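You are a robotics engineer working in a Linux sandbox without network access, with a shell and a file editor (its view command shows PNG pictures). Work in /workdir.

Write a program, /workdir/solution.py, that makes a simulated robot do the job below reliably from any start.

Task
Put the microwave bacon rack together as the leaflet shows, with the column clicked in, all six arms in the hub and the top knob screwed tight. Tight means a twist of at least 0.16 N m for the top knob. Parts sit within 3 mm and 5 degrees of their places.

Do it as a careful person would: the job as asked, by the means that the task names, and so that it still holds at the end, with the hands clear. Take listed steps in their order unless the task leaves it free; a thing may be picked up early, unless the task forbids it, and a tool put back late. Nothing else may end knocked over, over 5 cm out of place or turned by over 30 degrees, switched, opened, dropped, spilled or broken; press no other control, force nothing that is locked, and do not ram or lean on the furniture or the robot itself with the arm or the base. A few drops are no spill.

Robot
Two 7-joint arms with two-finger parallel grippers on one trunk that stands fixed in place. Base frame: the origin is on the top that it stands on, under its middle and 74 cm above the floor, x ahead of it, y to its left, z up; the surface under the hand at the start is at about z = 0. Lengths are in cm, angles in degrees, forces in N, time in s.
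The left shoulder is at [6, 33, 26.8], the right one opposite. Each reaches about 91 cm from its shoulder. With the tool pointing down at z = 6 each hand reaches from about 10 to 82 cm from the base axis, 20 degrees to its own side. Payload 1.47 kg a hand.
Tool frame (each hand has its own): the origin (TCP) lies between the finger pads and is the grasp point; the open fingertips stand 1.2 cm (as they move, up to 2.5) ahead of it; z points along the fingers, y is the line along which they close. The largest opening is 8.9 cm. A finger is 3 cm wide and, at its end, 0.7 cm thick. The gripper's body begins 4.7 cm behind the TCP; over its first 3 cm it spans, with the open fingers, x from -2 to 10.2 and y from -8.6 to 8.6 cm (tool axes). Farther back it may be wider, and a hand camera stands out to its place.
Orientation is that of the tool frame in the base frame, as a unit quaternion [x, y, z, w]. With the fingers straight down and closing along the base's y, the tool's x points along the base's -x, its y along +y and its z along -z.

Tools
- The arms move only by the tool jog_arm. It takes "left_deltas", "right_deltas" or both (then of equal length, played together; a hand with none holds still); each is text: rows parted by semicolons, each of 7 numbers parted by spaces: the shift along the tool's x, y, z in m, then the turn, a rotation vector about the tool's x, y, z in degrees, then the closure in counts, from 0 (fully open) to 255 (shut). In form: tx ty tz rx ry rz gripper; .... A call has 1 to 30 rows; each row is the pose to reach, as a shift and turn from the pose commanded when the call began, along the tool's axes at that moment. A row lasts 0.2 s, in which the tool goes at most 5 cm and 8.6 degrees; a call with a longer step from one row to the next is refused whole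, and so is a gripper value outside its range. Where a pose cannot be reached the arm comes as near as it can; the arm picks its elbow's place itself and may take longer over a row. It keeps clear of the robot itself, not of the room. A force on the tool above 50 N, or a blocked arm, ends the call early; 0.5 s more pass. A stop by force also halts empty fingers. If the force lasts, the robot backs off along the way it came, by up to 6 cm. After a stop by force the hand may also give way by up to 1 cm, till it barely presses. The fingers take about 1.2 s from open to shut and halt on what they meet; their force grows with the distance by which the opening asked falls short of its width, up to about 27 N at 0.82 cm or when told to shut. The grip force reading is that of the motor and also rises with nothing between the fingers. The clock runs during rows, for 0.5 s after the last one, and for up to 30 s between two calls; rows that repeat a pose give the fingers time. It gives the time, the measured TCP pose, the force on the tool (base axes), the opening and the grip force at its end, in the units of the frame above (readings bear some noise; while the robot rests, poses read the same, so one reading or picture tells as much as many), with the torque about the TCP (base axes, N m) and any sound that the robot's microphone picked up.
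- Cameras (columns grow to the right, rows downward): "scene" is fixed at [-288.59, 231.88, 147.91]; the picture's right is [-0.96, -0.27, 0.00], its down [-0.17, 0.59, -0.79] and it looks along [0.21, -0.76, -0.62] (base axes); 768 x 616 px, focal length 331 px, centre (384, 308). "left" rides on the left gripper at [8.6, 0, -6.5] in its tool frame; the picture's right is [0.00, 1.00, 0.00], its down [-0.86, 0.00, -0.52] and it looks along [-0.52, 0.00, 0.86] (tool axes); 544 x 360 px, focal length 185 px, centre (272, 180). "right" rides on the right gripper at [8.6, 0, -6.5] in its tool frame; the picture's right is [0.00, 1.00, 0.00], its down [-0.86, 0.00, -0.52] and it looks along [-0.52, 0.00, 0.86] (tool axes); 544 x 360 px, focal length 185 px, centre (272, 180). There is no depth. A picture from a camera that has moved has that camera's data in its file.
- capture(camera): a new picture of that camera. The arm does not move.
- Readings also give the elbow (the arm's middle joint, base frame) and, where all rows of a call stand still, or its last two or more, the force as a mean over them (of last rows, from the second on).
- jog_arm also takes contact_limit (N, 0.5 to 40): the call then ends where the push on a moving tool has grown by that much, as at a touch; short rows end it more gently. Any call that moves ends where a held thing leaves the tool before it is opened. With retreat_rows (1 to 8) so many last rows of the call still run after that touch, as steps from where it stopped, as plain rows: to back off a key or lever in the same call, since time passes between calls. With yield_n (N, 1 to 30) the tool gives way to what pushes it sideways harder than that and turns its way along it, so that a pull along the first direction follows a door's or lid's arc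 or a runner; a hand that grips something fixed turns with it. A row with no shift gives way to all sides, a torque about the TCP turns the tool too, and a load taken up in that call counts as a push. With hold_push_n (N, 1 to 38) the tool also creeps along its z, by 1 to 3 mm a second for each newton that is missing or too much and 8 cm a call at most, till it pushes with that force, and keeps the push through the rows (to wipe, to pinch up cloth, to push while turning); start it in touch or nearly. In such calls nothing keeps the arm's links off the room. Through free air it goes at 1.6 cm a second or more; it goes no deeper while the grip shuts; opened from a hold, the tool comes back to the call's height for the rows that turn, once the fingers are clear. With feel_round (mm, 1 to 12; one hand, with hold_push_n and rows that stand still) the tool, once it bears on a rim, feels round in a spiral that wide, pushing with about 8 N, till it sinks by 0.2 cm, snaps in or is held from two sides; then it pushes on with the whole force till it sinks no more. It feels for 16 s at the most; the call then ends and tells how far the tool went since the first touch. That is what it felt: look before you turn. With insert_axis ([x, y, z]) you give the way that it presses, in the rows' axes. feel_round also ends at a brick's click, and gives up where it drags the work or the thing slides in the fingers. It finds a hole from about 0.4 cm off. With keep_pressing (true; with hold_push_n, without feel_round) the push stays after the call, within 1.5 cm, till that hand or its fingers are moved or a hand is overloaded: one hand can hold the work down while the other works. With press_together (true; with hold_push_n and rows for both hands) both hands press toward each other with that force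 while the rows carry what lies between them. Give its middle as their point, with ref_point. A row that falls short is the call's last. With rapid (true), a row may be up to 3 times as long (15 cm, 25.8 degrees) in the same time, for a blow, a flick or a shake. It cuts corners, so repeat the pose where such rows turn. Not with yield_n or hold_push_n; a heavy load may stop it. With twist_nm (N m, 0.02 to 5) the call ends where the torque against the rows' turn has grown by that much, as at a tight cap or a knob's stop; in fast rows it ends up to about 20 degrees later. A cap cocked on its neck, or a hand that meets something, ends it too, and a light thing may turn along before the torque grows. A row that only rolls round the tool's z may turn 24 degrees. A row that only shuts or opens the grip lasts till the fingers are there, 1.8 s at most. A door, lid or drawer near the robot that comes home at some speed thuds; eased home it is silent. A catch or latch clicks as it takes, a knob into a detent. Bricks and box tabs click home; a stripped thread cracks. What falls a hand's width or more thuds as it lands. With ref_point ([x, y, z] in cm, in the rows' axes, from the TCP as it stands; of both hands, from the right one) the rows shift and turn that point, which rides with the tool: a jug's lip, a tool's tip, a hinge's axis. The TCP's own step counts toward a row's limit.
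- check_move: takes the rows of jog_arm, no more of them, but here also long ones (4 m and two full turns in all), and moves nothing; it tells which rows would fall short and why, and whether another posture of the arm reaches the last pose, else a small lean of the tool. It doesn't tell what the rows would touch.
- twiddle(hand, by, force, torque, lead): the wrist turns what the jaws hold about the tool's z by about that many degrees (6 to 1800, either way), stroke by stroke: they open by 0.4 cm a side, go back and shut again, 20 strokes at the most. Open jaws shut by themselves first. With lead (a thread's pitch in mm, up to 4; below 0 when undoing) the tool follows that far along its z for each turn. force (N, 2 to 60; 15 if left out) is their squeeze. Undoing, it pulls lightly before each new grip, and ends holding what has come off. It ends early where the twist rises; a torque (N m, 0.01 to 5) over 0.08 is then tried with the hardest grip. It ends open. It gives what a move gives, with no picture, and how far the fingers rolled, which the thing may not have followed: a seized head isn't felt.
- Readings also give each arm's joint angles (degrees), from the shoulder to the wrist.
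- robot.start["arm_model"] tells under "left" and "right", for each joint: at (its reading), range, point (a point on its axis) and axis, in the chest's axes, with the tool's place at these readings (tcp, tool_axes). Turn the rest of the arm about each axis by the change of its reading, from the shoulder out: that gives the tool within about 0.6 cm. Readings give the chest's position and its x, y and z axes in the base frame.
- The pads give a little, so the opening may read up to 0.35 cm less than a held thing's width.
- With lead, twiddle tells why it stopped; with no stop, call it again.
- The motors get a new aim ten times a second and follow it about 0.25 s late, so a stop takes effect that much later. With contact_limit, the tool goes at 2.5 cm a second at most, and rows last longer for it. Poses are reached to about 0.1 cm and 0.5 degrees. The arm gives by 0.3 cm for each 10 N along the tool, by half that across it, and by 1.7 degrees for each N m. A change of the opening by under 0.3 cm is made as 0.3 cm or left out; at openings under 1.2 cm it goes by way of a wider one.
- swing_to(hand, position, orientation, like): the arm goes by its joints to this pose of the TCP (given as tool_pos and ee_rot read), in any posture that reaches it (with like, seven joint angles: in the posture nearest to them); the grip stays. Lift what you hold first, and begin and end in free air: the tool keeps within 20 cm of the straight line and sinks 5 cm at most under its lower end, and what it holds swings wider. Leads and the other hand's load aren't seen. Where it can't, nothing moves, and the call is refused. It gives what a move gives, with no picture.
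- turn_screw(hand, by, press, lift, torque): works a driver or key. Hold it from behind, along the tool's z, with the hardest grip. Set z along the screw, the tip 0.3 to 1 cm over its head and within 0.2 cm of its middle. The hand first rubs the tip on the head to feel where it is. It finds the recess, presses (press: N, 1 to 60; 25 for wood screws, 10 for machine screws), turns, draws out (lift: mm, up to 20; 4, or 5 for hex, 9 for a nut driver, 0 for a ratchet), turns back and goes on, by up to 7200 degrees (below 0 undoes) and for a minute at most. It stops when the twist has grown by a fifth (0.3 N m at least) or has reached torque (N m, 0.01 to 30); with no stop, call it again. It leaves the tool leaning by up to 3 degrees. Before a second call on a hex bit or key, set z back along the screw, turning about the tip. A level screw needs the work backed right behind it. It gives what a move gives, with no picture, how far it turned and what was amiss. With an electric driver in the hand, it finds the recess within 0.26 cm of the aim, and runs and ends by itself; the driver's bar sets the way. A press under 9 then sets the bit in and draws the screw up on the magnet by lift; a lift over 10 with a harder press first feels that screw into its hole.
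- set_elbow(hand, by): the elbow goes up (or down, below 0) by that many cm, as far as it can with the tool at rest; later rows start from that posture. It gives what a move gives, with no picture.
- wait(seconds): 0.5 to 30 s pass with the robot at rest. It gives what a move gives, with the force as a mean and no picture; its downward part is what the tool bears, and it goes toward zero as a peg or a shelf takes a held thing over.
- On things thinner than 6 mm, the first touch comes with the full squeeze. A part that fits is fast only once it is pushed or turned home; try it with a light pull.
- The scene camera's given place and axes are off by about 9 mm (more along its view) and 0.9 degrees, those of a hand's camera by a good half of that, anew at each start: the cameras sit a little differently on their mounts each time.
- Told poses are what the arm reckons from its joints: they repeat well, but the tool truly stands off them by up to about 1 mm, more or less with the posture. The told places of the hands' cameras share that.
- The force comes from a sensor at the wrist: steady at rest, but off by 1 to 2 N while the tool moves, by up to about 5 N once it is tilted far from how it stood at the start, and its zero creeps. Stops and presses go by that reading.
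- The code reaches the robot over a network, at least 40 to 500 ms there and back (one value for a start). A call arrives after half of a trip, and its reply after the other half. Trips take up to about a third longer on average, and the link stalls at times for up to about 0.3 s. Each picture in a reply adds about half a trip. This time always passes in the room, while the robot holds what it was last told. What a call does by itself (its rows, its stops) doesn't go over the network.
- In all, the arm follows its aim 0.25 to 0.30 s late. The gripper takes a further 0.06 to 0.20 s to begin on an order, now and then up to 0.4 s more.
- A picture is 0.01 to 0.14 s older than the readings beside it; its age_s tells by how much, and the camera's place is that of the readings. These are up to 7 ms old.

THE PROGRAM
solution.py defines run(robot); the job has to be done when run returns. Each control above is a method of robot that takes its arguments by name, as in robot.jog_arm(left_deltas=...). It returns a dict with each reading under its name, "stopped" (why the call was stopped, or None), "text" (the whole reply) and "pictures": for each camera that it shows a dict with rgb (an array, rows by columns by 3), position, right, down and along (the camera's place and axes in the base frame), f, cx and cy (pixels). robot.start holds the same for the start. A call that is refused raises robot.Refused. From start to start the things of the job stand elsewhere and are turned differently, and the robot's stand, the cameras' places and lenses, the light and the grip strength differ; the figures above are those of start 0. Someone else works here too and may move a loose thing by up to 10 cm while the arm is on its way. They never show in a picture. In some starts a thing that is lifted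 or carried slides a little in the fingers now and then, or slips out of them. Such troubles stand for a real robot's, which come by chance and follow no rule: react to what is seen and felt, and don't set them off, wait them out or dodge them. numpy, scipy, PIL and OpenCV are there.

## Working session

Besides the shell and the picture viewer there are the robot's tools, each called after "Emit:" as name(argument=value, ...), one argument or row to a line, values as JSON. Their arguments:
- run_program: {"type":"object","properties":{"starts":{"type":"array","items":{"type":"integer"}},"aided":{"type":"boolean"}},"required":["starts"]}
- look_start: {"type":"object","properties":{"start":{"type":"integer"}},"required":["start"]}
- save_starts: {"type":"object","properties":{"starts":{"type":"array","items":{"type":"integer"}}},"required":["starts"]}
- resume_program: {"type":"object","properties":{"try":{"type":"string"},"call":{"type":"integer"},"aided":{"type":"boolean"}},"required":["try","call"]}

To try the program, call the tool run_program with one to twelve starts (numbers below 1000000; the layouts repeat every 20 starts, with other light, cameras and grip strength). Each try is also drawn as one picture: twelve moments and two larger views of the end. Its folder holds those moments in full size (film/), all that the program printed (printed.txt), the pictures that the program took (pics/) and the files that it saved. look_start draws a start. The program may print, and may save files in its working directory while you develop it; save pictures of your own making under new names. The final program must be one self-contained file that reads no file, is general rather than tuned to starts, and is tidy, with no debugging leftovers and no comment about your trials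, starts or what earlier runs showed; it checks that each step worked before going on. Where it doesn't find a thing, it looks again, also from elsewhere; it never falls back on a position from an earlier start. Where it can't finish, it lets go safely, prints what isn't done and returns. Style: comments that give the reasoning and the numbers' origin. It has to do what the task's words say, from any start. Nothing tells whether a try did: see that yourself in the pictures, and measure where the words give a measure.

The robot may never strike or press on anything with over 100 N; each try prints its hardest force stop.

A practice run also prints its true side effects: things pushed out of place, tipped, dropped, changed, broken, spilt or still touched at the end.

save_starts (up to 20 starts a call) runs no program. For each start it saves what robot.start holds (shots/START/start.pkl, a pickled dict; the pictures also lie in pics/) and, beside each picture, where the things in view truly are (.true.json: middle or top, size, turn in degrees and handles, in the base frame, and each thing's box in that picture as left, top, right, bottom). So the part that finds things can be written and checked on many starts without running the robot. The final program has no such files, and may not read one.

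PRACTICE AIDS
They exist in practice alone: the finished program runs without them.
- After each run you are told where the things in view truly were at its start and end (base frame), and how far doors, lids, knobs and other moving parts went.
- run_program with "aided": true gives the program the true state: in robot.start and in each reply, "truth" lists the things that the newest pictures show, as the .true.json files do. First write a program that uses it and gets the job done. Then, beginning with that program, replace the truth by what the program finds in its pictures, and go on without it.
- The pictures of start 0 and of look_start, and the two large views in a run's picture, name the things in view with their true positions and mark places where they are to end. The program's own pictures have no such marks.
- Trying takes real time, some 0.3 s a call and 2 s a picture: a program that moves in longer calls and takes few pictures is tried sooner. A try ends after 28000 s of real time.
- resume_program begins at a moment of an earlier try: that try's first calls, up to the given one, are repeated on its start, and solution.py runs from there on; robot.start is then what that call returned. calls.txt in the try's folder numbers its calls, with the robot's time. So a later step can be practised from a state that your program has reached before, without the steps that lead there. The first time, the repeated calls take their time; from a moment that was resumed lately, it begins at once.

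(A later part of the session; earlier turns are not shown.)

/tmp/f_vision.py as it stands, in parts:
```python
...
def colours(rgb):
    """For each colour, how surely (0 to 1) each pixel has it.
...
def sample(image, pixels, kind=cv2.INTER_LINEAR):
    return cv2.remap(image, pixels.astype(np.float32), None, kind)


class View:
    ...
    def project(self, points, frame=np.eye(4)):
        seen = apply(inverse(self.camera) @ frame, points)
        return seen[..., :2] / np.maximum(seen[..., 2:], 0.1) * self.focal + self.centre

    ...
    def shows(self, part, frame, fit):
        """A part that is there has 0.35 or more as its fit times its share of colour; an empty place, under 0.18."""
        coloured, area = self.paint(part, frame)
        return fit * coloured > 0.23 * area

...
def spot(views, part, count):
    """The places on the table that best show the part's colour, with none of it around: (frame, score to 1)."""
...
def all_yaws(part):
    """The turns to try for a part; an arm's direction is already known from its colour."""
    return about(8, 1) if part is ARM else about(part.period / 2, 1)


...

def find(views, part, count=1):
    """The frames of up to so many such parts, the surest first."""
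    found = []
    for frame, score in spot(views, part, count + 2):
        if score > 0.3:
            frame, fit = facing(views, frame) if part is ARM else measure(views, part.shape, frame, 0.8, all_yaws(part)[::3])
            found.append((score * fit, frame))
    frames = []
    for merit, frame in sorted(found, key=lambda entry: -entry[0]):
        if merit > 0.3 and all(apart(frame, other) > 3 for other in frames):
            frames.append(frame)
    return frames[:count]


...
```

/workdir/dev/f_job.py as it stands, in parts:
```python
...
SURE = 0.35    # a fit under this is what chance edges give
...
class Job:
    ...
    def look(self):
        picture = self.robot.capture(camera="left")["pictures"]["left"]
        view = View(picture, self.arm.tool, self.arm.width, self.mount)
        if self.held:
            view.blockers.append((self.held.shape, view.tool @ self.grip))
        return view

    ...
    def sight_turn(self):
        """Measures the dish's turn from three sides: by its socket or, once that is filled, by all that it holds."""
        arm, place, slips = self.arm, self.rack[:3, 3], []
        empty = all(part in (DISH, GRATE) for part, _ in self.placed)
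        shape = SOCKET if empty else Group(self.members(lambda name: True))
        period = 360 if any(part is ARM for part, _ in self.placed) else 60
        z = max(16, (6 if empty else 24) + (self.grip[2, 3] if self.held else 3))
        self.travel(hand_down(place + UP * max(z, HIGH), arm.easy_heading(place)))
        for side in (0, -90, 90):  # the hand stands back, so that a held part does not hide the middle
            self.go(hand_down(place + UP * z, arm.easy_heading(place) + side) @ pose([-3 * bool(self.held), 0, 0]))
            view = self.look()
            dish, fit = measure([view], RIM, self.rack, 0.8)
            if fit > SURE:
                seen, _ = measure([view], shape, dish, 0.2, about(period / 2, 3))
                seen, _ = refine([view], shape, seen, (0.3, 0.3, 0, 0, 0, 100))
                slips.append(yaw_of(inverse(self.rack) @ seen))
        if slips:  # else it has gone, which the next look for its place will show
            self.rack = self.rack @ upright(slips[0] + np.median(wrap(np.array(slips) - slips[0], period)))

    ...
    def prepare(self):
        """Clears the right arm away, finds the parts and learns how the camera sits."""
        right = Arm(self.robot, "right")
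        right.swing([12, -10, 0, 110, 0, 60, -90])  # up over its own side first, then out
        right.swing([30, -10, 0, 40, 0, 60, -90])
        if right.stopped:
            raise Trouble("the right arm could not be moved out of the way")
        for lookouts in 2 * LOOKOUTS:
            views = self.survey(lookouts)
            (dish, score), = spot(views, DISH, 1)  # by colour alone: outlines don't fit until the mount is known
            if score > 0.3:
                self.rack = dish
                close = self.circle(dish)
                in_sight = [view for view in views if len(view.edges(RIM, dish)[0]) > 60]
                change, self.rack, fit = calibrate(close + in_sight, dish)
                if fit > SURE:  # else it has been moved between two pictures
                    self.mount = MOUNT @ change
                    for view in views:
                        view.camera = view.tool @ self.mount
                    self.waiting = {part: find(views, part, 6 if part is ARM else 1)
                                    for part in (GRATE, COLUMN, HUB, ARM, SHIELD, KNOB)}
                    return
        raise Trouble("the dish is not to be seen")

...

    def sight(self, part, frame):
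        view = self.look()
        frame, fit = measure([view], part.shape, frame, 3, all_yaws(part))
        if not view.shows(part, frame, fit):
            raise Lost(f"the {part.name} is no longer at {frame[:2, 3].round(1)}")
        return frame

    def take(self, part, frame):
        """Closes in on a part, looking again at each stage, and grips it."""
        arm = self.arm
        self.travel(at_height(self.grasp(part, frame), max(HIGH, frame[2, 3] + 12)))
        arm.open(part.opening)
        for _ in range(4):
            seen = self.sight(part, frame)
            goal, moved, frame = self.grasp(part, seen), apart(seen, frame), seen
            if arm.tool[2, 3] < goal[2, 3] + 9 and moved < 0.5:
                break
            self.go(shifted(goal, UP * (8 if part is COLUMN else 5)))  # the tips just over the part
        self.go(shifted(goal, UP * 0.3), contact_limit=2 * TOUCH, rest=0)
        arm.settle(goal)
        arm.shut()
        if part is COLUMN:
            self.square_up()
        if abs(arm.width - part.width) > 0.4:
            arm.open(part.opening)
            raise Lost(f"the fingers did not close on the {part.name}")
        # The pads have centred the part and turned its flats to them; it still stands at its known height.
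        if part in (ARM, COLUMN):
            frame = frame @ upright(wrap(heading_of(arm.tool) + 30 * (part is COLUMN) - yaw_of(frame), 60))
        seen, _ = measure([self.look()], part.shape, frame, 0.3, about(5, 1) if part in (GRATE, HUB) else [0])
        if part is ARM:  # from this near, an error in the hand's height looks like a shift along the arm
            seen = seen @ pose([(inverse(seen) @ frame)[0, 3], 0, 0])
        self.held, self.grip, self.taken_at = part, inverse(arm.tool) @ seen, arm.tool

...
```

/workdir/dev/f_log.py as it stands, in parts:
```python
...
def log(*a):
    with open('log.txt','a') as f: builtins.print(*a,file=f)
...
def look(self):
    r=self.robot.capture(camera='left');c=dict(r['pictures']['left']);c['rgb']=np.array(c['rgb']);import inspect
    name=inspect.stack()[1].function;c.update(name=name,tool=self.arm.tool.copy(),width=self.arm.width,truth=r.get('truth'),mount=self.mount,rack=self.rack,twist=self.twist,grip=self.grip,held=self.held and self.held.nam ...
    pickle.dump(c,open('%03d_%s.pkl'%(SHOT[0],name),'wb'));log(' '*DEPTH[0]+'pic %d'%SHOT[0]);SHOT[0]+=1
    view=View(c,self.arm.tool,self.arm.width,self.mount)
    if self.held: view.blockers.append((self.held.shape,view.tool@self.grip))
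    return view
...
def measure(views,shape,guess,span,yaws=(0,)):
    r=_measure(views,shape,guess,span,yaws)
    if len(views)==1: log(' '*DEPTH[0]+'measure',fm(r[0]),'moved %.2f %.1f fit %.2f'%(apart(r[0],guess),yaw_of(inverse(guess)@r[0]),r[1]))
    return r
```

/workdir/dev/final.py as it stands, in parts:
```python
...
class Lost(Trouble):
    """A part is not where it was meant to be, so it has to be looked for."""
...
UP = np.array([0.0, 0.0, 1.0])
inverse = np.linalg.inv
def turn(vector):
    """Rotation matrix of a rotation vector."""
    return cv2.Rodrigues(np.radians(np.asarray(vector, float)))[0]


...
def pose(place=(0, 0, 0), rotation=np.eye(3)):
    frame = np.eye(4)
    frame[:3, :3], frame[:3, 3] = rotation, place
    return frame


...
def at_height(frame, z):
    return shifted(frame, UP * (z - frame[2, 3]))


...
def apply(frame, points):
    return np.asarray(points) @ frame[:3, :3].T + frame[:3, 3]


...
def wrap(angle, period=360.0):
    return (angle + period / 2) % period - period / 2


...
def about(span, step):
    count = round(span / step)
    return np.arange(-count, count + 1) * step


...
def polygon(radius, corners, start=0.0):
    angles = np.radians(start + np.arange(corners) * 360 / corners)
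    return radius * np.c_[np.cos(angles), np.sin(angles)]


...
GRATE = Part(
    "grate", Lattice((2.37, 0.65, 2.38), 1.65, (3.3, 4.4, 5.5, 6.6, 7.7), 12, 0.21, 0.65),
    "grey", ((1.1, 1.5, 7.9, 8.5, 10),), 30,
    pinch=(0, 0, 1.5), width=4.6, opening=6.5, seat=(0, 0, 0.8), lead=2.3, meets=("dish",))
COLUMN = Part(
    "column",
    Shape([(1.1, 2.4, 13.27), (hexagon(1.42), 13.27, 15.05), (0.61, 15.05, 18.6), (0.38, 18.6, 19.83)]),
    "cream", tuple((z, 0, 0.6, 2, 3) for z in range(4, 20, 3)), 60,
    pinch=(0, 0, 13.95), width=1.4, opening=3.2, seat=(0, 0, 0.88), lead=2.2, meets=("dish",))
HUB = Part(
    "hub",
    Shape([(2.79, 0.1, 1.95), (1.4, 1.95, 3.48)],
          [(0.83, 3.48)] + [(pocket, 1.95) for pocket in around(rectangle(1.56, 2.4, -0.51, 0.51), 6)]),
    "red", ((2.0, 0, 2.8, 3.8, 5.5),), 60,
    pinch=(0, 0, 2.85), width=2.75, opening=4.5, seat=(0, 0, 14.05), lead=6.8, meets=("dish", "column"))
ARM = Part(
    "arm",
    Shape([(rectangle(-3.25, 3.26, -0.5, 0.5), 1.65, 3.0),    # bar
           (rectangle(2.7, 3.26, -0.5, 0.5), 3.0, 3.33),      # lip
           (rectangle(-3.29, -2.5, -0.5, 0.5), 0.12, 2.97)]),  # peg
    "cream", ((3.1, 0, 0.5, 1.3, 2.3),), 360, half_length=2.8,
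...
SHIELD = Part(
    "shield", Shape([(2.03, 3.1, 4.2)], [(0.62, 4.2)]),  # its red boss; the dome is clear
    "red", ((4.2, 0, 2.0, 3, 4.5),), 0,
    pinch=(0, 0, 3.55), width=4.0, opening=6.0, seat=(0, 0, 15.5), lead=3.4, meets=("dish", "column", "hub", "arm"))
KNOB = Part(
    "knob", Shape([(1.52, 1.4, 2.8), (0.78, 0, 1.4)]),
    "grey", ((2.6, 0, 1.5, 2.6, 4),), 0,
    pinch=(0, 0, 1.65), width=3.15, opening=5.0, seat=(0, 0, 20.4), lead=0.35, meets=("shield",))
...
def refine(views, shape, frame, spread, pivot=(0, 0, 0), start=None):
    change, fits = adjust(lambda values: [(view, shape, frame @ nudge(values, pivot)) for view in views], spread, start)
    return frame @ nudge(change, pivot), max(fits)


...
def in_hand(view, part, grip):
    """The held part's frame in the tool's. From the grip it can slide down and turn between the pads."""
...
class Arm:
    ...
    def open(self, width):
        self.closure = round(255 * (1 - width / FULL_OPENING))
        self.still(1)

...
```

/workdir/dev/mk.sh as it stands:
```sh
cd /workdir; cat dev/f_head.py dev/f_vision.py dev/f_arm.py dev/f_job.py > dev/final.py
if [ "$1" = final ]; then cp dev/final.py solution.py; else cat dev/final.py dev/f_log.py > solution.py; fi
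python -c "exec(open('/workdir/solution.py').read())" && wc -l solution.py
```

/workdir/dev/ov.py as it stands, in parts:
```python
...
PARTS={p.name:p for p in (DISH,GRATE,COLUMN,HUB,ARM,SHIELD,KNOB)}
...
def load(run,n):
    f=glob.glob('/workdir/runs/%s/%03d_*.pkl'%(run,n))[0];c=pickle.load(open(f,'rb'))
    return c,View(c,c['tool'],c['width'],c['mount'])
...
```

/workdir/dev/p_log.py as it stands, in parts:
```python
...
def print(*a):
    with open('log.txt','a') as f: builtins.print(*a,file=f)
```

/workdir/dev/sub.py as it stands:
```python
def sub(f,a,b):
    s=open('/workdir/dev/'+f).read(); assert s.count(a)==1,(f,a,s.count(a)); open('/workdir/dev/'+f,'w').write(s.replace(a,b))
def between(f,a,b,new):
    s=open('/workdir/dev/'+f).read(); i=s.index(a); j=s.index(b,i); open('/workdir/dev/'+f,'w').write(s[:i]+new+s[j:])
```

```bash
cd /workdir; export OMP_NUM_THREADS=1 OPENBLAS_NUM_THREADS=1; cat > dev/s9.py <<'E'
exec(open('/workdir/dev/ov.py').read())
import os,collections
NAMES={'grate':('round grate',1.19),'column':('rack column',9.9),'hub':('rack hub',1.74),'arm':('rack arm',1.66),'shield':('splatter shield',2.1),'knob':('top knob',1.4)}
def tr(c,name,near):
    l=[x for x in c['truth'] if x['name']==name]
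    return min((np.array(x['centre']) for x in l),key=lambda p:np.linalg.norm(p-near)) if l else None
R=collections.defaultdict(list)
for d in sorted(glob.glob('/workdir/runs/02[46]_start*')):
    run=os.path.basename(d);fs=sorted(glob.glob(d+'/*.pkl'));names=[os.path.basename(f)[4:-4] for f in fs];rows=[]
    for n,name in enumerate(names):
        if name!='take' or names[n+1:n+3]!=['look_past']*2: continue
        c1,v1=load(run,n+2);part=PARTS[c1['held']]
        ch,vh=load(run,n-1);ct,vt=load(run,n)
        grip=c1['grip'];fr=vt.tool@grip
        rack=load(run,n+3)[0]['rack']
        ref=('drip dish',1.5) if part in(GRATE,COLUMN) else ('rack column',10.8) if part is HUB else ('rack hub',15.8) if part in(ARM,SHIELD) else ('splatter shield',17.6)
        def err(grip):
            held=in_hand(v1,part,grip)
            A=apply(v1.tool@held,[0,0,NAMES[part.name][1]]);ta=tr(c1,NAMES[part.name][0],A);th=tr(c1,ref[0],rack[:3,3])
            if ta is None or th is None or np.linalg.norm(ta-A)>1: return None
            return v1.tool[:3,:3].T@((A-rack[:3,3]-UP*ref[1])-(ta-th))
        e0=err(grip)
        if e0 is None: continue
        f2,_=refine([vh,vt],part.shape,fr,(.5,.5,.5,0,0,0));f2,_=refine([vh,vt],part.shape,f2,(.5,.5,.5,0,0,0))
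        if part is ARM: f2=f2@pose([0,(inverse(f2)@fr)[1,3],0])
        e1=err(inverse(vt.tool)@f2)
        R[part.name].append([*e0,*e1,f2[2,3]-fr[2,3],int(run[9:])])
for k,v in R.items():
    v=np.array(v);print(k,len(v),'mean',v.mean(0)[:7],'std',v.std(0)[:7],'max',np.abs(v).max(0)[:6]);print('    43:',v[v[:,7]==43].mean(0)[:7])
E
python dev/s9.py
```

```text
grate 14 mean [-0.03  0.   -0.06 -0.03  0.   -0.06  0.05] std [0.07 0.04 0.04 0.07 0.04 0.04 0.03] max [0.12 0.07 0.1  0.12 0.07 0.1 ]
    43: [ 0.09 -0.03 -0.08  0.1  -0.03 -0.08  0.14]
column 14 mean [ 0.06 -0.02  0.04  0.06 -0.02  0.04  0.02] std [0.05 0.06 0.05 0.05 0.06 0.07 0.04] max [0.16 0.12 0.16 0.17 0.12 0.18]
    43: [ 0.15 -0.1  -0.01  0.17 -0.1  -0.04  0.02]
hub 14 mean [-0.07 -0.02 -0.01 -0.06 -0.02 -0.02  0.02] std [0.07 0.06 0.05 0.07 0.06 0.05 0.03] max [0.2  0.11 0.1  0.21 0.11 0.1 ]
    43: [ 0.04 -0.08  0.    0.04 -0.07  0.01 -0.  ]
arm 85 mean [ 0.01 -0.    0.03  0.05 -0.   -0.    0.06] std [0.09 0.04 0.07 0.07 0.04 0.06 0.08] max [0.36 0.11 0.31 0.24 0.11 0.19]
    43: [-0.24  0.02  0.22  0.02  0.02  0.03  0.27]
shield 14 mean [ 0.05 -0.   -0.04  0.06 -0.   -0.05  0.04] std [0.05 0.05 0.04 0.05 0.05 0.04 0.04] max [0.14 0.09 0.12 0.18 0.1  0.13]
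    43: [ 0.12 -0.08 -0.05  0.18 -0.08 -0.1   0.12]
knob 14 mean [ 0.02 -0.02  0.04  0.05 -0.02  0.02  0.01] std [0.06 0.06 0.05 0.07 0.05 0.07 0.03] max [0.11 0.11 0.12 0.19 0.11 0.12]
    43: [ 0.09 -0.11  0.02  0.08 -0.11  0.02 -0.02]
```

```bash
cd /workdir; export OMP_NUM_THREADS=1 OPENBLAS_NUM_THREADS=1; python - <<'E'
exec(open('/workdir/dev/sub.py').read())
sub('f_job.py','for side in (0, -90, 90):','for side in (-80, 0, 80):')
sub('f_job.py','''    def sight(self, part, frame):
        view = self.look()
        frame, fit = measure([view], part.shape, frame, 3, all_yaws(part))
        if not view.shows(part, frame, fit):
            raise Lost(f"the {part.name} is no longer at {frame[:2, 3].round(1)}")
        return frame

''','')
sub('f_job.py','''            seen = self.sight(part, frame)
''','''            above = self.look()
            seen, fit = measure([above], part.shape, frame, 3, all_yaws(part))
            if not above.shows(part, seen, fit):
                raise Lost(f"the {part.name} is no longer at {frame[:2, 3].round(1)}")
''')
between('f_job.py','''        seen, _ = measure([self.look()], part.shape, frame, 0.3''','''        self.held, self.grip, self.taken_at = part''','''        view = self.look()
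        seen, _ = measure([view], part.shape, frame, 0.3, about(5, 1) if part in (GRATE, HUB) else [0])
        if part is ARM:  # in one view, an error in the hand's height (up to 3 mm) looks like a shift along the arm
            both, _ = refine([above, view], ARM.shape, frame, (0.5, 0.5, 0.5, 0, 0, 0))
            seen = both @ pose([0, (inverse(both) @ seen)[1, 3], 0])
''')
sub('f_job.py','''                if fit > SURE:  # else it has been moved between two pictures''','''                if fit > 0.2:  # the arm's errors leave 0.4 or more; a dish moved between two pictures, under 0.1''')
sub('f_vision.py','''def find(views, part, count=1):''','''def on_wood(views, part, frame):
    """Whether a part stands on the bare table, as after a slip, and not on a tray."""
    ring = np.c_[polygon(part.bands[0][3], 24), np.zeros(24)][None]
    wood, green = (sum(sample(view.colours[name] * view.clear, view.project(ring, frame)).sum() for view in views)
                   for name in ("wood", "tray"))
    return wood > 5 + 3 * green


def find(views, part, count=1):''')
sub('f_vision.py','''        if score > 0.3:
            frame, fit = facing''','''        if score > 0.3:
            frame = at_height(frame, 0) if on_wood(views, part, frame) else frame
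            frame, fit = facing''')
sub('f_log.py',"c.update(name=name,","c.update(name=name,joints=self.arm.joints,")
E
sh dev/mk.sh; cat > dev/s10.py <<'E'
exec(open('/workdir/dev/ov.py').read())
import os,collections
R=collections.defaultdict(list)
for d in sorted(glob.glob('/workdir/runs/02[56]_start*')):
    run=os.path.basename(d);fs=sorted(glob.glob(d+'/*.pkl'));mount=pickle.load(open(fs[25],'rb'))['mount']
    views=[load(run,n)[1] for n in range(3)]
    for v in views: v.camera=v.tool@mount
    for part in (GRATE,COLUMN,HUB,ARM,SHIELD,KNOB):
        for frame,s in spot(views,part,6 if part is ARM else 1):
            ring = np.c_[polygon(part.bands[0][3], 24), np.zeros(24)][None]
            R[part.name].append([sum(sample(view.colours[name] * view.clear, view.project(ring, frame)).sum() for view in views) for name in ("wood", "tray")])
for k,v in R.items():
    v=np.array(v);i=np.argmax(v[:,0]/(5+3*v[:,1]));print(k,len(v),v.mean(0),'worst',v[i])
E
python dev/s10.py
```

```text
1258 solution.py
grate 15 [ 0.19 40.93] worst [ 0.45 38.7 ]
column 15 [ 0.16 35.37] worst [ 0.37 36.72]
hub 15 [ 1.34 39.11] worst [ 2.27 41.86]
arm 90 [ 0.02 24.79] worst [ 0.23 20.83]
shield 15 [1.55 1.71] worst [2.67 0.05]
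knob 15 [ 0.   38.88] worst [ 0.  40.1]
```

```bash
cd /workdir; ls runs/026_start43 | grep -v pkl; cat runs/026_start43/printed.txt; python - <<'E'
import pickle,glob
c=pickle.load(open(sorted(glob.glob('/workdir/runs/026_start43/*.pkl'))[-1],'rb'))
print([ (x['name'],x['tilt']) for x in c['truth']])
E
cat >> dev/f_log.py <<'E'

_run=run
def run(robot):
    _run(robot)
    import glob
    T=pickle.load(open(sorted(glob.glob('*.pkl'))[-1],'rb'))['truth']
    if not T: return
    g=lambda n:[x for x in T if x['name']==n]
    if not g('drip dish'): return print('VERDICT no dish in the last picture')
    d=g('drip dish')[0];out=[]
    for n,z in(('round grate',2.0),('rack column',10.8),('rack hub',15.8),('splatter shield',17.6),('top knob',21.1)):
        for x in g(n): out.append('%s %.2f/%.1f/t%d'%(n.split()[1][:3],np.hypot(*np.subtract(x['centre'],d['centre'])[:2]),x['centre'][2]-z,x['tilt']))
    A=g('rack arm');e=[np.linalg.norm(np.subtract(x['centre'],d['centre'])-[*(4.9*turn(UP*(d['yaw']+60*round((x['yaw']-d['yaw'])/60)))[:2,0]),14.5]) for x in A]
    s='VERDICT %s | %d arms off %.2f tilt %d | hub yaw %s'%(' '.join(out),len(A),max(e or [9]),max([x['tilt'] for x in A] or [99]),[wrap(x['yaw']-d['yaw'],60) for x in g('rack hub')])
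    print(s);log(s)
E
sh dev/mk.sh
```

```text
calls.txt
film
film.png
log.txt
pics
printed.txt
solution.py
The rack is together and the knob is tight.
[('drip dish', 0), ('round grate', 0), ('rack hub', 0), ('rack arm', 3), ('rack arm', 3), ('rack arm', 3), ('rack arm', 3), ('rack arm', 3), ('rack arm', 3), ('splatter shield', 0), ('rack column', 0), ('top knob', 0), ('bacon rack leaflet', 0), ('first bacon rack tray', 0), ('second bacon rack tray', 0)]
1273 solution.py
```

Emit:
run_program(
  starts=[43,50,51,52,53,54,55,56,57,58,59,60],
  aided=true,
)

```text
start 43: the program ran to its end; ended at 712 s after 413 calls; force stops 0; side effects: none; picture: runs/027_start43/film.png
truly, at the start (base frame, cm): drip dish middle [31.5, 20.4, 1.5], turned -82.0 degrees; round grate middle [30.5, 53.4, 1.6], turned -91.0 degrees; rack hub middle [24.7, 39.5, 2.2], turned -91.0 degrees; rack arm middle [38.2, -17.7, 2.1], turned -82.0 degrees; rack arm middle [34.2, -18.3, 2.1], turned -82.0 degrees; rack arm middle [30.3, -18.9, 2.1], turned -82.0 degrees; rack arm middle [26.3, -19.5, 2.1], turned -82.0 degrees; rack arm middle [22.4, -20.1, 2.1], turned -82.0 degrees; splatter shield middle [26.2, -5.0, 2.5], turned -82.0 degrees; rack column middle [35.2, 38.7, 10.4], turned -91.0 degrees; bacon rack leaflet middle [54.9, 23.5, 13.3], turned -87.0 degrees; second bacon rack tray middle [26.9, -9.6, 1.0], turned -82.0 degrees
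truly, at the end (base frame, cm): drip dish middle [31.5, 20.4, 1.5], turned -82.0 degrees; round grate middle [31.5, 20.3, 2.0], turned -172.0 degrees; rack hub middle [31.5, 20.5, 15.8], turned -144.0 degrees; rack arm middle [36.0, 18.4, 16.0], turned -24.0 degrees; rack arm middle [31.0, 25.4, 16.0], turned 96.0 degrees; rack arm middle [27.5, 17.6, 16.0], turned -144.0 degrees; rack arm middle [27.0, 22.5, 16.0], turned 156.0 degrees; rack arm middle [35.5, 23.3, 16.0], turned 36.0 degrees; rack arm middle [18.5, -20.8, 2.1], turned -81.0 degrees; splatter shield middle [26.2, -5.0, 2.5], turned -82.0 degrees; rack column middle [31.5, 20.4, 10.8], turned -143.0 degrees; second bacon rack tray middle [26.9, -9.6, 1.0], turned -82.0 degrees
Stopped: the arm does not go home. Not done: arm 6, centring the hub, the shield, the knob, tightening the knob.
VERDICT gra 0.10/0.0/t0 col 0.00/0.0/t0 hub 0.10/0.0/t0 shi 25.95/-15.1/t0 | 6 arms off 10.00 tilt 3 | hub yaw [-2.0]

start 50: the program ran to its end; ended at 681 s after 481 calls; force stops 0; side effects: none; picture: runs/027_start50/film.png
truly, at the start (base frame, cm): drip dish middle [23.6, 21.3, 1.5], turned -8.0 degrees; round grate middle [31.1, 53.7, 1.7], turned -90.0 degrees; rack hub middle [25.5, 39.7, 2.2], turned -90.0 degrees; rack arm middle [36.5, -20.5, 2.1], turned -96.0 degrees; rack arm middle [32.5, -20.0, 2.1], turned -96.0 degrees; rack arm middle [28.6, -19.6, 2.1], turned -96.0 degrees; splatter shield middle [28.1, -5.2, 2.5], turned -96.0 degrees; rack column middle [36.0, 39.0, 10.4], turned -90.0 degrees; bacon rack leaflet middle [54.6, 20.9, 13.3], turned -91.0 degrees; second bacon rack tray middle [27.6, -9.8, 1.0], turned -96.0 degrees; first bacon rack tray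 middle [27.5, 48.5, 1.3], turned -90.0 degrees
truly, at the end (base frame, cm): drip dish middle [23.7, 21.2, 1.5], turned -8.0 degrees; round grate middle [23.8, 21.2, 2.0], turned -159.0 degrees; rack hub middle [23.7, 21.2, 15.8], turned -130.0 degrees; rack arm middle [18.9, 22.1, 16.0], turned 170.0 degrees; rack arm middle [28.6, 20.4, 16.0], turned -10.0 degrees; rack arm middle [22.0, 25.9, 16.0], turned 110.0 degrees; rack arm middle [25.4, 16.6, 16.0], turned -70.0 degrees; rack arm middle [26.9, 25.0, 16.0], turned 50.0 degrees; rack arm middle [20.6, 17.4, 16.0], turned -130.0 degrees; splatter shield middle [23.7, 21.3, 17.6], turned -70.0 degrees; rack column middle [23.7, 21.2, 10.8], turned -128.0 degrees; top knob middle [23.7, 21.2, 21.1], turned 151.0 degrees; bacon rack leaflet middle [54.6, 20.9, 13.3], turned -91.0 degrees; first bacon rack tray middle [27.5, 48.5, 1.3], turned -90.0 degrees; second bacon rack tray middle [27.6, -9.8, 1.0], turned -96.0 degrees
The rack is together and the knob is tight.
VERDICT gra 0.10/0.0/t0 col 0.00/0.0/t0 hub 0.00/0.0/t0 shi 0.10/0.0/t0 kno 0.00/0.0/t0 | 6 arms off 0.22 tilt 3 | hub yaw [-2.0]

start 51: the program ran to its end; ended at 782 s after 451 calls; force stops 0; side effects: none; picture: runs/027_start51/film.png
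truly, at the start (base frame, cm): drip dish middle [23.6, 18.5, 1.5], turned -104.0 degrees; round grate middle [31.3, 53.3, 1.6], turned -90.0 degrees; rack hub middle [25.6, 39.3, 2.2], turned -90.0 degrees; rack arm middle [37.0, -23.9, 2.1], turned -92.0 degrees; rack arm middle [33.0, -23.8, 2.1], turned -92.0 degrees; rack arm middle [29.0, -23.6, 2.1], turned -92.0 degrees; splatter shield middle [27.5, -9.3, 2.5], turned -92.0 degrees; rack column middle [36.1, 38.6, 10.4], turned -90.0 degrees; bacon rack leaflet middle [54.5, 23.8, 13.3], turned -89.0 degrees; second bacon rack tray middle [27.4, -13.9, 1.0], turned -92.0 degrees
truly, at the end (base frame, cm): drip dish middle [23.7, 18.4, 1.5], turned -104.0 degrees; round grate middle [23.7, 18.5, 2.0], turned -164.0 degrees; rack hub middle [23.7, 18.4, 15.8], turned -165.0 degrees; rack arm middle [27.2, 14.9, 16.0], turned -45.0 degrees; rack arm middle [20.2, 21.9, 16.0], turned 135.0 degrees; rack arm middle [22.5, 13.7, 16.0], turned -105.0 degrees; rack arm middle [28.5, 19.7, 16.0], turned 15.0 degrees; rack arm middle [18.9, 17.2, 16.0], turned -165.0 degrees; rack arm middle [25.0, 23.2, 16.0], turned 75.0 degrees; splatter shield middle [23.7, 18.4, 17.6], turned -69.0 degrees; top knob middle [23.7, 18.4, 21.1], turned 159.0 degrees; bacon rack leaflet middle [54.5, 23.8, 13.3], turned -89.0 degrees; first bacon rack tray middle [27.5, 48.1, 1.3], turned -90.0 degrees; second bacon rack tray middle [27.4, -13.9, 1.0], turned -92.0 degrees
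The rack is together and the knob is tight.
VERDICT gra 0.10/0.0/t0 col 0.00/0.0/t0 hub 0.00/0.0/t0 shi 0.00/0.0/t0 kno 0.00/0.0/t0 | 6 arms off 0.18 tilt 3 | hub yaw [-1.0]

start 52: the program ran to its end; ended at 805 s after 479 calls; force stops 0; side effects: none; picture: runs/027_start52/film.png
truly, at the start (base frame, cm): drip dish middle [23.8, 18.9, 1.5], turned 162.0 degrees; round grate middle [29.9, 53.1, 1.6], turned -87.0 degrees; rack hub middle [25.2, 38.8, 2.2], turned -87.0 degrees; rack arm middle [37.5, -19.8, 2.1], turned -80.0 degrees; rack arm middle [33.6, -20.4, 2.1], turned -80.0 degrees; rack arm middle [29.6, -21.1, 2.1], turned -80.0 degrees; rack arm middle [25.7, -21.8, 2.1], turned -80.0 degrees; rack arm middle [21.7, -22.5, 2.1], turned -80.0 degrees; splatter shield middle [25.2, -7.4, 2.5], turned -80.0 degrees; rack column middle [35.7, 38.7, 10.4], turned -87.0 degrees; bacon rack leaflet middle [53.8, 21.3, 13.3], turned -91.0 degrees; second bacon rack tray middle [26.0, -11.9, 1.0], turned -80.0 degrees
truly, at the end (base frame, cm): drip dish middle [23.9, 18.8, 1.5], turned 162.0 degrees; round grate middle [24.0, 18.8, 2.0], turned -168.0 degrees; rack hub middle [24.0, 18.8, 15.8], turned -139.0 degrees; rack arm middle [27.7, 22.1, 16.0], turned 41.0 degrees; rack arm middle [24.9, 14.0, 16.0], turned -79.0 degrees; rack arm middle [20.3, 15.6, 16.0], turned -139.0 degrees; rack arm middle [28.6, 17.3, 16.0], turned -19.0 degrees; rack arm middle [23.0, 23.7, 16.0], turned 101.0 degrees; rack arm middle [19.3, 20.4, 16.0], turned 161.0 degrees; splatter shield middle [23.9, 18.8, 17.6], turned -54.0 degrees; rack column middle [23.9, 18.8, 10.8], turned -139.0 degrees; top knob middle [23.9, 18.8, 21.1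], turned 169.0 degrees; bacon rack leaflet middle [53.8, 21.3, 13.3], turned -91.0 degrees; first bacon rack tray middle [26.5, 47.6, 1.3], turned -86.0 degrees; second bacon rack tray middle [26.0, -11.9, 1.0], turned -80.0 degrees
The rack is together and the knob is tight.
VERDICT gra 0.10/0.0/t0 col 0.00/0.0/t0 hub 0.10/0.0/t0 shi 0.00/0.0/t0 kno 0.00/0.0/t0 | 6 arms off 0.16 tilt 3 | hub yaw [-1.0]

start 53: the program ran to its end; ended at 737 s after 461 calls; force stops 0; side effects: none; picture: runs/027_start53/film.png
truly, at the start (base frame, cm): drip dish middle [37.6, 19.6, 1.5], turned -87.0 degrees; round grate middle [35.8, 52.6, 1.6], turned -92.0 degrees; rack hub middle [29.8, 38.7, 2.2], turned -92.0 degrees; rack arm middle [42.0, -20.7, 2.1], turned -91.0 degrees; rack arm middle [38.0, -20.6, 2.1], turned -91.0 degrees; rack arm middle [34.0, -20.6, 2.1], turned -91.0 degrees; rack arm middle [30.0, -20.5, 2.1], turned -91.0 degrees; rack arm middle [26.0, -20.5, 2.1], turned -91.0 degrees; rack arm middle [22.0, -20.4, 2.1], turned -91.0 degrees; splatter shield middle [32.2, -6.2, 2.5], turned -91.0 degrees; rack column middle [40.3, 37.7, 10.4], turned -92.0 degrees; top knob middle [22.8, 45.7, 1.8], turned -92.0 degrees; second bacon rack tray middle [32.1, -10.8, 1.0], turned -91.0 degrees; bacon rack leaflet middle [60.8, 20.0, 13.3], turned -87.0 degrees
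truly, at the end (base frame, cm): drip dish middle [37.7, 19.6, 1.5], turned -87.0 degrees; round grate middle [37.6, 19.6, 2.0], turned -147.0 degrees; rack hub middle [37.7, 19.6, 15.8], turned -148.0 degrees; rack arm middle [42.1, 17.3, 16.0], turned -28.0 degrees; rack arm middle [41.9, 22.2, 16.0], turned 32.0 degrees; rack arm middle [33.4, 21.9, 16.0], turned 152.0 degrees; rack arm middle [33.6, 17.0, 16.0], turned -148.0 degrees; rack arm middle [37.9, 14.7, 16.0], turned -88.0 degrees; rack arm middle [37.5, 24.5, 16.0], turned 92.0 degrees; splatter shield middle [37.7, 19.6, 17.6], turned -58.0 degrees; rack column middle [37.7, 19.6, 10.8], turned -87.0 degrees; top knob middle [37.7, 19.6, 21.1], turned -176.0 degrees; bacon rack leaflet middle [60.8, 20.0, 13.3], turned -87.0 degrees; first bacon rack tray middle [32.0, 47.4, 1.3], turned -91.0 degrees; second bacon rack tray middle [32.1, -10.8, 1.0], turned -91.0 degrees
The rack is together and the knob is tight.
VERDICT gra 0.10/0.0/t0 col 0.00/0.0/t0 hub 0.00/0.0/t0 shi 0.00/0.0/t0 kno 0.00/0.0/t0 | 6 arms off 0.11 tilt 3 | hub yaw [-1.0]

start 54: the program ran to its end; ended at 711 s after 466 calls; force stops 0; side effects: none; picture: runs/027_start54/film.png
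truly, at the start (base frame, cm): drip dish middle [29.6, 19.3, 1.5], turned 159.0 degrees; round grate middle [35.8, 53.3, 1.6], turned -88.0 degrees; rack hub middle [30.6, 39.1, 2.2], turned -88.0 degrees; rack arm middle [44.2, -21.6, 2.1], turned -88.0 degrees; rack arm middle [40.2, -21.8, 2.1], turned -88.0 degrees; rack arm middle [36.2, -21.9, 2.1], turned -88.0 degrees; rack arm middle [32.2, -22.1, 2.1], turned -88.0 degrees; rack arm middle [28.2, -22.2, 2.1], turned -88.0 degrees; splatter shield middle [33.6, -7.7, 2.5], turned -88.0 degrees; rack column middle [41.2, 38.7, 10.4], turned -88.0 degrees; bacon rack leaflet middle [58.7, 26.3, 13.3], turned -85.0 degrees; second bacon rack tray middle [33.8, -12.3, 1.0], turned -88.0 degrees; first bacon rack tray middle [32.4, 48.0, 1.3], turned -88.0 degrees
truly, at the end (base frame, cm): drip dish middle [29.7, 19.3, 1.5], turned 159.0 degrees; round grate middle [29.7, 19.3, 2.0], turned -141.0 degrees; rack hub middle [29.7, 19.3, 15.8], turned -140.0 degrees; rack arm middle [30.5, 14.4, 16.0], turned -80.0 degrees; rack arm middle [25.0, 21.0, 16.0], turned 160.0 degrees; rack arm middle [33.5, 22.4, 16.0], turned 40.0 degrees; rack arm middle [25.9, 16.1, 16.0], turned -140.0 degrees; rack arm middle [28.9, 24.2, 16.0], turned 100.0 degrees; rack arm middle [34.3, 17.5, 16.0], turned -20.0 degrees; splatter shield middle [29.7, 19.3, 17.6], turned -62.0 degrees; rack column middle [29.7, 19.3, 10.8], turned -140.0 degrees; top knob middle [29.7, 19.3, 21.1], turned -177.0 degrees; bacon rack leaflet middle [58.7, 26.3, 13.3], turned -85.0 degrees; first bacon rack tray middle [32.4, 48.0, 1.3], turned -88.0 degrees; second bacon rack tray middle [33.8, -12.3, 1.0], turned -88.0 degrees
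The rack is together and the knob is tight.
VERDICT gra 0.00/0.0/t0 col 0.00/0.0/t0 hub 0.00/0.0/t0 shi 0.00/0.0/t0 kno 0.00/0.0/t0 | 6 arms off 0.14 tilt 3 | hub yaw [1.0]

start 55: the program ran to its end; ended at 669 s after 466 calls; force stops 0; side effects: none; picture: runs/027_start55/film.png
truly, at the start (base frame, cm): drip dish middle [29.0, 9.5, 1.5], turned -84.0 degrees; round grate middle [36.1, 43.7, 1.7], turned -90.0 degrees; rack hub middle [30.5, 29.7, 2.2], turned -90.0 degrees; rack arm middle [43.0, -27.3, 2.1], turned -80.0 degrees; rack arm middle [39.0, -28.0, 2.1], turned -80.0 degrees; rack arm middle [35.1, -28.7, 2.1], turned -80.0 degrees; rack arm middle [31.1, -29.4, 2.1], turned -80.0 degrees; rack arm middle [27.2, -30.0, 2.1], turned -80.0 degrees; rack arm middle [23.3, -30.7, 2.1], turned -80.0 degrees; splatter shield middle [30.6, -14.9, 2.5], turned -80.0 degrees; rack column middle [41.0, 29.0, 10.4], turned -90.0 degrees; top knob middle [23.3, 36.5, 1.8], turned -90.0 degrees; bacon rack leaflet middle [61.4, 12.9, 13.3], turned -89.0 degrees; second bacon rack tray middle [31.4, -19.5, 1.0], turned -80.0 degrees; first bacon rack tray middle [32.5, 38.5, 1.3], turned -90.0 degrees
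truly, at the end (base frame, cm): drip dish middle [29.1, 9.5, 1.5], turned -84.0 degrees; round grate middle [29.2, 9.4, 2.0], turned -144.0 degrees; rack hub middle [29.1, 9.5, 15.8], turned -144.0 degrees; rack arm middle [28.5, 14.4, 16.0], turned 96.0 degrees; rack arm middle [33.0, 12.4, 16.0], turned 36.0 degrees; rack arm middle [29.6, 4.6, 16.0], turned -84.0 degrees; rack arm middle [25.1, 6.6, 16.0], turned -144.0 degrees; rack arm middle [33.6, 7.5, 16.0], turned -24.0 degrees; rack arm middle [24.5, 11.4, 16.0], turned 156.0 degrees; splatter shield middle [29.1, 9.4, 17.6], turned -64.0 degrees; rack column middle [29.1, 9.5, 10.8], turned -145.0 degrees; top knob middle [29.1, 9.5, 21.1], turned -177.0 degrees; bacon rack leaflet middle [61.4, 12.9, 13.3], turned -89.0 degrees; first bacon rack tray middle [32.4, 38.5, 1.3], turned -90.0 degrees; second bacon rack tray middle [31.4, -19.5, 1.0], turned -80.0 degrees
The rack is together and the knob is tight.
VERDICT gra 0.14/0.0/t0 col 0.00/0.0/t0 hub 0.00/0.0/t0 shi 0.10/0.0/t0 kno 0.00/0.0/t0 | 6 arms off 0.15 tilt 3 | hub yaw [0.0]

start 56: the program ran to its end; ended at 476 s after 344 calls; force stops 0; side effects: none; picture: runs/027_start56/film.png
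truly, at the start (base frame, cm): drip dish middle [26.8, 24.9, 1.5], turned 157.0 degrees; round grate middle [36.1, 58.7, 1.7], turned -90.0 degrees; rack hub middle [30.5, 44.7, 2.2], turned -90.0 degrees; rack arm middle [41.9, -14.2, 2.1], turned -85.0 degrees; rack arm middle [37.9, -14.5, 2.1], turned -85.0 degrees; rack arm middle [33.9, -14.9, 2.1], turned -85.0 degrees; rack arm middle [29.9, -15.2, 2.1], turned -85.0 degrees; rack arm middle [26.0, -15.5, 2.1], turned -85.0 degrees; splatter shield middle [30.7, -0.8, 2.5], turned -85.0 degrees; rack column middle [41.0, 44.0, 10.4], turned -90.0 degrees; top knob middle [23.3, 51.5, 1.8], turned -90.0 degrees; bacon rack leaflet middle [58.8, 29.5, 13.3], turned -96.0 degrees; second bacon rack tray middle [31.1, -5.4, 1.0], turned -85.0 degrees
truly, at the end (base frame, cm): drip dish middle [26.8, 24.9, 1.5], turned 157.0 degrees; round grate middle [26.9, 25.0, 2.0], turned -143.0 degrees; rack hub middle [26.8, 24.9, 15.8], turned -142.0 degrees; rack arm middle [41.9, -14.2, 2.1], turned -85.0 degrees; rack arm middle [22.9, 21.9, 16.0], turned -142.0 degrees; rack arm middle [26.1, 29.8, 16.0], turned 98.0 degrees; rack arm middle [22.2, 26.7, 16.0], turned 158.0 degrees; rack arm middle [31.4, 23.1, 16.0], turned -22.0 degrees; rack arm middle [30.7, 27.9, 16.0], turned 38.0 degrees; splatter shield middle [27.9, -1.8, 2.5], turned -85.0 degrees; rack column middle [26.8, 24.9, 10.8], turned -82.0 degrees; second bacon rack tray middle [31.1, -5.4, 1.0], turned -85.0 degrees
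Stopped: it found no way there; nothing moved. Not done: arm 6, centring the hub, the shield, the knob, tightening the knob.
VERDICT gra 0.14/0.0/t0 col 0.00/0.0/t0 hub 0.00/0.0/t0 shi 26.72/-15.1/t0 | 6 arms off 39.69 tilt 3 | hub yaw [1.0]

start 57: the program ran to its end; ended at 702 s after 487 calls; force stops 0; side effects: none; picture: runs/027_start57/film.png
truly, at the start (base frame, cm): drip dish middle [22.8, 13.5, 1.5], turned 78.0 degrees; round grate middle [30.1, 47.8, 1.6], turned -86.0 degrees; rack hub middle [25.6, 33.4, 2.2], turned -86.0 degrees; rack arm middle [37.2, -25.4, 2.1], turned -84.0 degrees; rack arm middle [33.3, -25.9, 2.1], turned -84.0 degrees; rack arm middle [29.3, -26.3, 2.1], turned -84.0 degrees; rack arm middle [25.3, -26.7, 2.1], turned -84.0 degrees; rack arm middle [21.3, -27.1, 2.1], turned -84.0 degrees; splatter shield middle [25.8, -12.2, 2.5], turned -84.0 degrees; rack column middle [36.1, 33.5, 10.4], turned -86.0 degrees; bacon rack leaflet middle [56.1, 14.9, 13.3], turned -93.0 degrees; second bacon rack tray middle [26.3, -16.8, 1.0], turned -84.0 degrees
truly, at the end (base frame, cm): drip dish middle [22.8, 13.4, 1.5], turned 78.0 degrees; round grate middle [22.9, 13.3, 2.0], turned -162.0 degrees; rack hub middle [22.9, 13.4, 15.8], turned -102.0 degrees; rack arm middle [27.6, 14.9, 16.0], turned 18.0 degrees; rack arm middle [18.2, 11.8, 16.0], turned -162.0 degrees; rack arm middle [23.9, 18.2, 16.0], turned 78.0 degrees; rack arm middle [19.2, 16.7, 16.0], turned 138.0 degrees; rack arm middle [26.5, 10.1, 16.0], turned -42.0 degrees; rack arm middle [21.8, 8.6, 16.0], turned -102.0 degrees; splatter shield middle [22.8, 13.4, 17.6], turned -63.0 degrees; top knob middle [22.8, 13.4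, 21.1], turned 166.0 degrees; bacon rack leaflet middle [56.1, 14.9, 13.3], turned -93.0 degrees; first bacon rack tray middle [26.8, 42.3, 1.3], turned -86.0 degrees; second bacon rack tray middle [26.3, -16.8, 1.0], turned -84.0 degrees
The rack is together and the knob is tight.
VERDICT gra 0.14/0.0/t0 col 0.00/0.0/t0 hub 0.10/0.0/t0 shi 0.00/0.0/t0 kno 0.00/0.0/t0 | 6 arms off 0.14 tilt 3 | hub yaw [0.0]

start 58: the program ran to its end; ended at 587 s after 334 calls; force stops 0; side effects: none; picture: runs/027_start58/film.png
truly, at the start (base frame, cm): drip dish middle [30.6, 24.5, 1.5], turned -56.0 degrees; round grate middle [36.1, 58.7, 1.7], turned -90.0 degrees; rack hub middle [30.5, 44.7, 2.2], turned -90.0 degrees; rack arm middle [42.3, -20.0, 2.1], turned -99.0 degrees; rack arm middle [38.3, -19.4, 2.1], turned -99.0 degrees; rack arm middle [34.4, -18.7, 2.1], turned -99.0 degrees; rack arm middle [30.4, -18.1, 2.1], turned -99.0 degrees; rack arm middle [26.5, -17.5, 2.1], turned -99.0 degrees; splatter shield middle [34.7, -4.3, 2.5], turned -99.0 degrees; rack column middle [41.0, 44.0, 10.4], turned -90.0 degrees; bacon rack leaflet middle [58.8, 32.5, 13.3], turned -89.0 degrees; second bacon rack tray middle [33.9, -8.8, 1.0], turned -99.0 degrees; first bacon rack tray middle [32.5, 53.5, 1.3], turned -90.0 degrees
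truly, at the end (base frame, cm): drip dish middle [30.6, 24.5, 1.5], turned -56.0 degrees; round grate middle [30.6, 24.6, 2.0], turned -146.0 degrees; rack hub middle [30.6, 24.5, 15.8], turned -115.0 degrees; rack arm middle [32.7, 29.0, 16.0], turned 65.0 degrees; rack arm middle [35.5, 25.0, 16.0], turned 5.0 degrees; rack arm middle [25.7, 24.2, 16.0], turned -175.0 degrees; rack arm middle [30.4, -18.1, 2.1], turned -99.0 degrees; rack arm middle [28.5, 20.1, 16.0], turned -115.0 degrees; rack arm middle [22.5, -16.8, 2.1], turned -99.0 degrees; splatter shield middle [34.7, -4.3, 2.5], turned -99.0 degrees; rack column middle [30.6, 24.5, 10.8], turned -115.0 degrees; bacon rack leaflet middle [58.8, 32.5, 13.3], turned -89.0 degrees; second bacon rack tray middle [33.9, -8.8, 1.0], turned -99.0 degrees; first bacon rack tray middle [32.5, 53.5, 1.3], turned -90.0 degrees
Stopped: the rack is not to be made out. Not done: arm 4, arm 5, arm 6, centring the hub, the shield, the knob, tightening the knob.
VERDICT gra 0.10/0.0/t0 col 0.00/0.0/t0 hub 0.58/9.1/t5 shi 29.09/-15.1/t0 | 6 arms off 40.69 tilt 7 | hub yaw [-3.0]

start 59: the program ran to its end; ended at 771 s after 541 calls; force stops 0; side effects: none; picture: runs/027_start59/film.png
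truly, at the start (base frame, cm): drip dish middle [22.4, 18.1, 1.5], turned 79.0 degrees; round grate middle [31.8, 52.4, 1.6], turned -94.0 degrees; rack hub middle [25.3, 38.8, 2.2], turned -94.0 degrees; rack arm middle [36.5, -19.7, 2.1], turned -91.0 degrees; rack arm middle [32.5, -19.7, 2.1], turned -91.0 degrees; rack arm middle [28.5, -19.6, 2.1], turned -91.0 degrees; rack arm middle [24.5, -19.6, 2.1], turned -91.0 degrees; rack arm middle [20.5, -19.5, 2.1], turned -91.0 degrees; splatter shield middle [26.6, -5.3, 2.5], turned -91.0 degrees; rack column middle [35.7, 37.3, 10.4], turned -94.0 degrees; bacon rack leaflet middle [54.7, 19.2, 13.3], turned -91.0 degrees; second bacon rack tray middle [26.6, -9.9, 1.0], turned -91.0 degrees
truly, at the end (base frame, cm): drip dish middle [22.5, 18.0, 1.5], turned 79.0 degrees; round grate middle [22.5, 18.0, 2.0], turned 169.0 degrees; rack hub middle [22.5, 18.0, 15.8], turned -161.0 degrees; rack arm middle [27.2, 19.6, 16.0], turned 19.0 degrees; rack arm middle [23.5, 22.8, 16.0], turned 79.0 degrees; rack arm middle [26.2, 14.7, 16.0], turned -42.0 degrees; rack arm middle [17.8, 16.4, 16.0], turned -161.0 degrees; rack arm middle [18.8, 21.3, 16.0], turned 138.0 degrees; rack arm middle [21.5, 13.2, 16.0], turned -101.0 degrees; splatter shield middle [22.5, 18.0, 17.6], turned -80.0 degrees; top knob middle [22.5, 18.0, 21.1], turned 156.0 degrees; bacon rack leaflet middle [54.7, 19.2, 13.3], turned -91.0 degrees; second bacon rack tray middle [26.6, -9.9, 1.0], turned -91.0 degrees; first bacon rack tray middle [27.8, 47.4, 1.3], turned -94.0 degrees
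The rack is together and the knob is tight.
VERDICT gra 0.00/0.0/t0 col 0.00/0.0/t0 hub 0.00/0.0/t0 shi 0.00/0.0/t0 kno 0.00/0.0/t0 | 6 arms off 0.09 tilt 3 | hub yaw [0.0]

start 60: the program ran to its end; ended at 752 s after 509 calls; force stops 0; side effects: none; picture: runs/027_start60/film.png
truly, at the start (base frame, cm): drip dish middle [32.9, 23.5, 1.5], turned 82.0 degrees; round grate middle [34.9, 57.1, 1.6], turned -88.0 degrees; rack hub middle [29.8, 42.9, 2.2], turned -88.0 degrees; rack arm middle [44.2, -19.0, 2.1], turned -89.0 degrees; rack arm middle [40.2, -19.0, 2.1], turned -89.0 degrees; rack arm middle [36.2, -19.1, 2.1], turned -89.0 degrees; rack arm middle [32.2, -19.1, 2.1], turned -89.0 degrees; rack arm middle [28.2, -19.2, 2.1], turned -89.0 degrees; splatter shield middle [34.1, -4.8, 2.5], turned -89.0 degrees; rack column middle [40.3, 42.5, 10.4], turned -88.0 degrees; bacon rack leaflet middle [58.5, 29.1, 13.3], turned -83.0 degrees; second bacon rack tray middle [34.1, -9.4, 1.0], turned -89.0 degrees
truly, at the end (base frame, cm): drip dish middle [32.9, 23.4, 1.5], turned 82.0 degrees; round grate middle [32.9, 23.4, 2.0], turned -159.0 degrees; rack hub middle [32.9, 23.4, 15.8], turned -158.0 degrees; rack arm middle [37.5, 25.3, 16.0], turned 22.0 degrees; rack arm middle [28.4, 21.5, 16.0], turned -158.0 degrees; rack arm middle [33.6, 28.3, 16.0], turned 82.0 degrees; rack arm middle [32.3, 18.5, 16.0], turned -98.0 degrees; rack arm middle [36.8, 20.4, 16.0], turned -38.0 degrees; rack arm middle [29.0, 26.4, 16.0], turned 142.0 degrees; splatter shield middle [32.9, 23.4, 17.6], turned -56.0 degrees; rack column middle [32.9, 23.4, 10.8], turned -98.0 degrees; top knob middle [32.9, 23.4, 21.1],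 turned 178.0 degrees; bacon rack leaflet middle [58.5, 29.1, 13.3], turned -83.0 degrees; first bacon rack tray middle [31.4, 51.7, 1.3], turned -88.0 degrees; second bacon rack tray middle [34.1, -9.4, 1.0], turned -89.0 degrees
The rack is together and the knob is tight.
VERDICT gra 0.00/0.0/t0 col 0.00/0.0/t0 hub 0.00/0.0/t0 shi 0.00/0.0/t0 kno 0.00/0.0/t0 | 6 arms off 0.09 tilt 3 | hub yaw [0.0]
```

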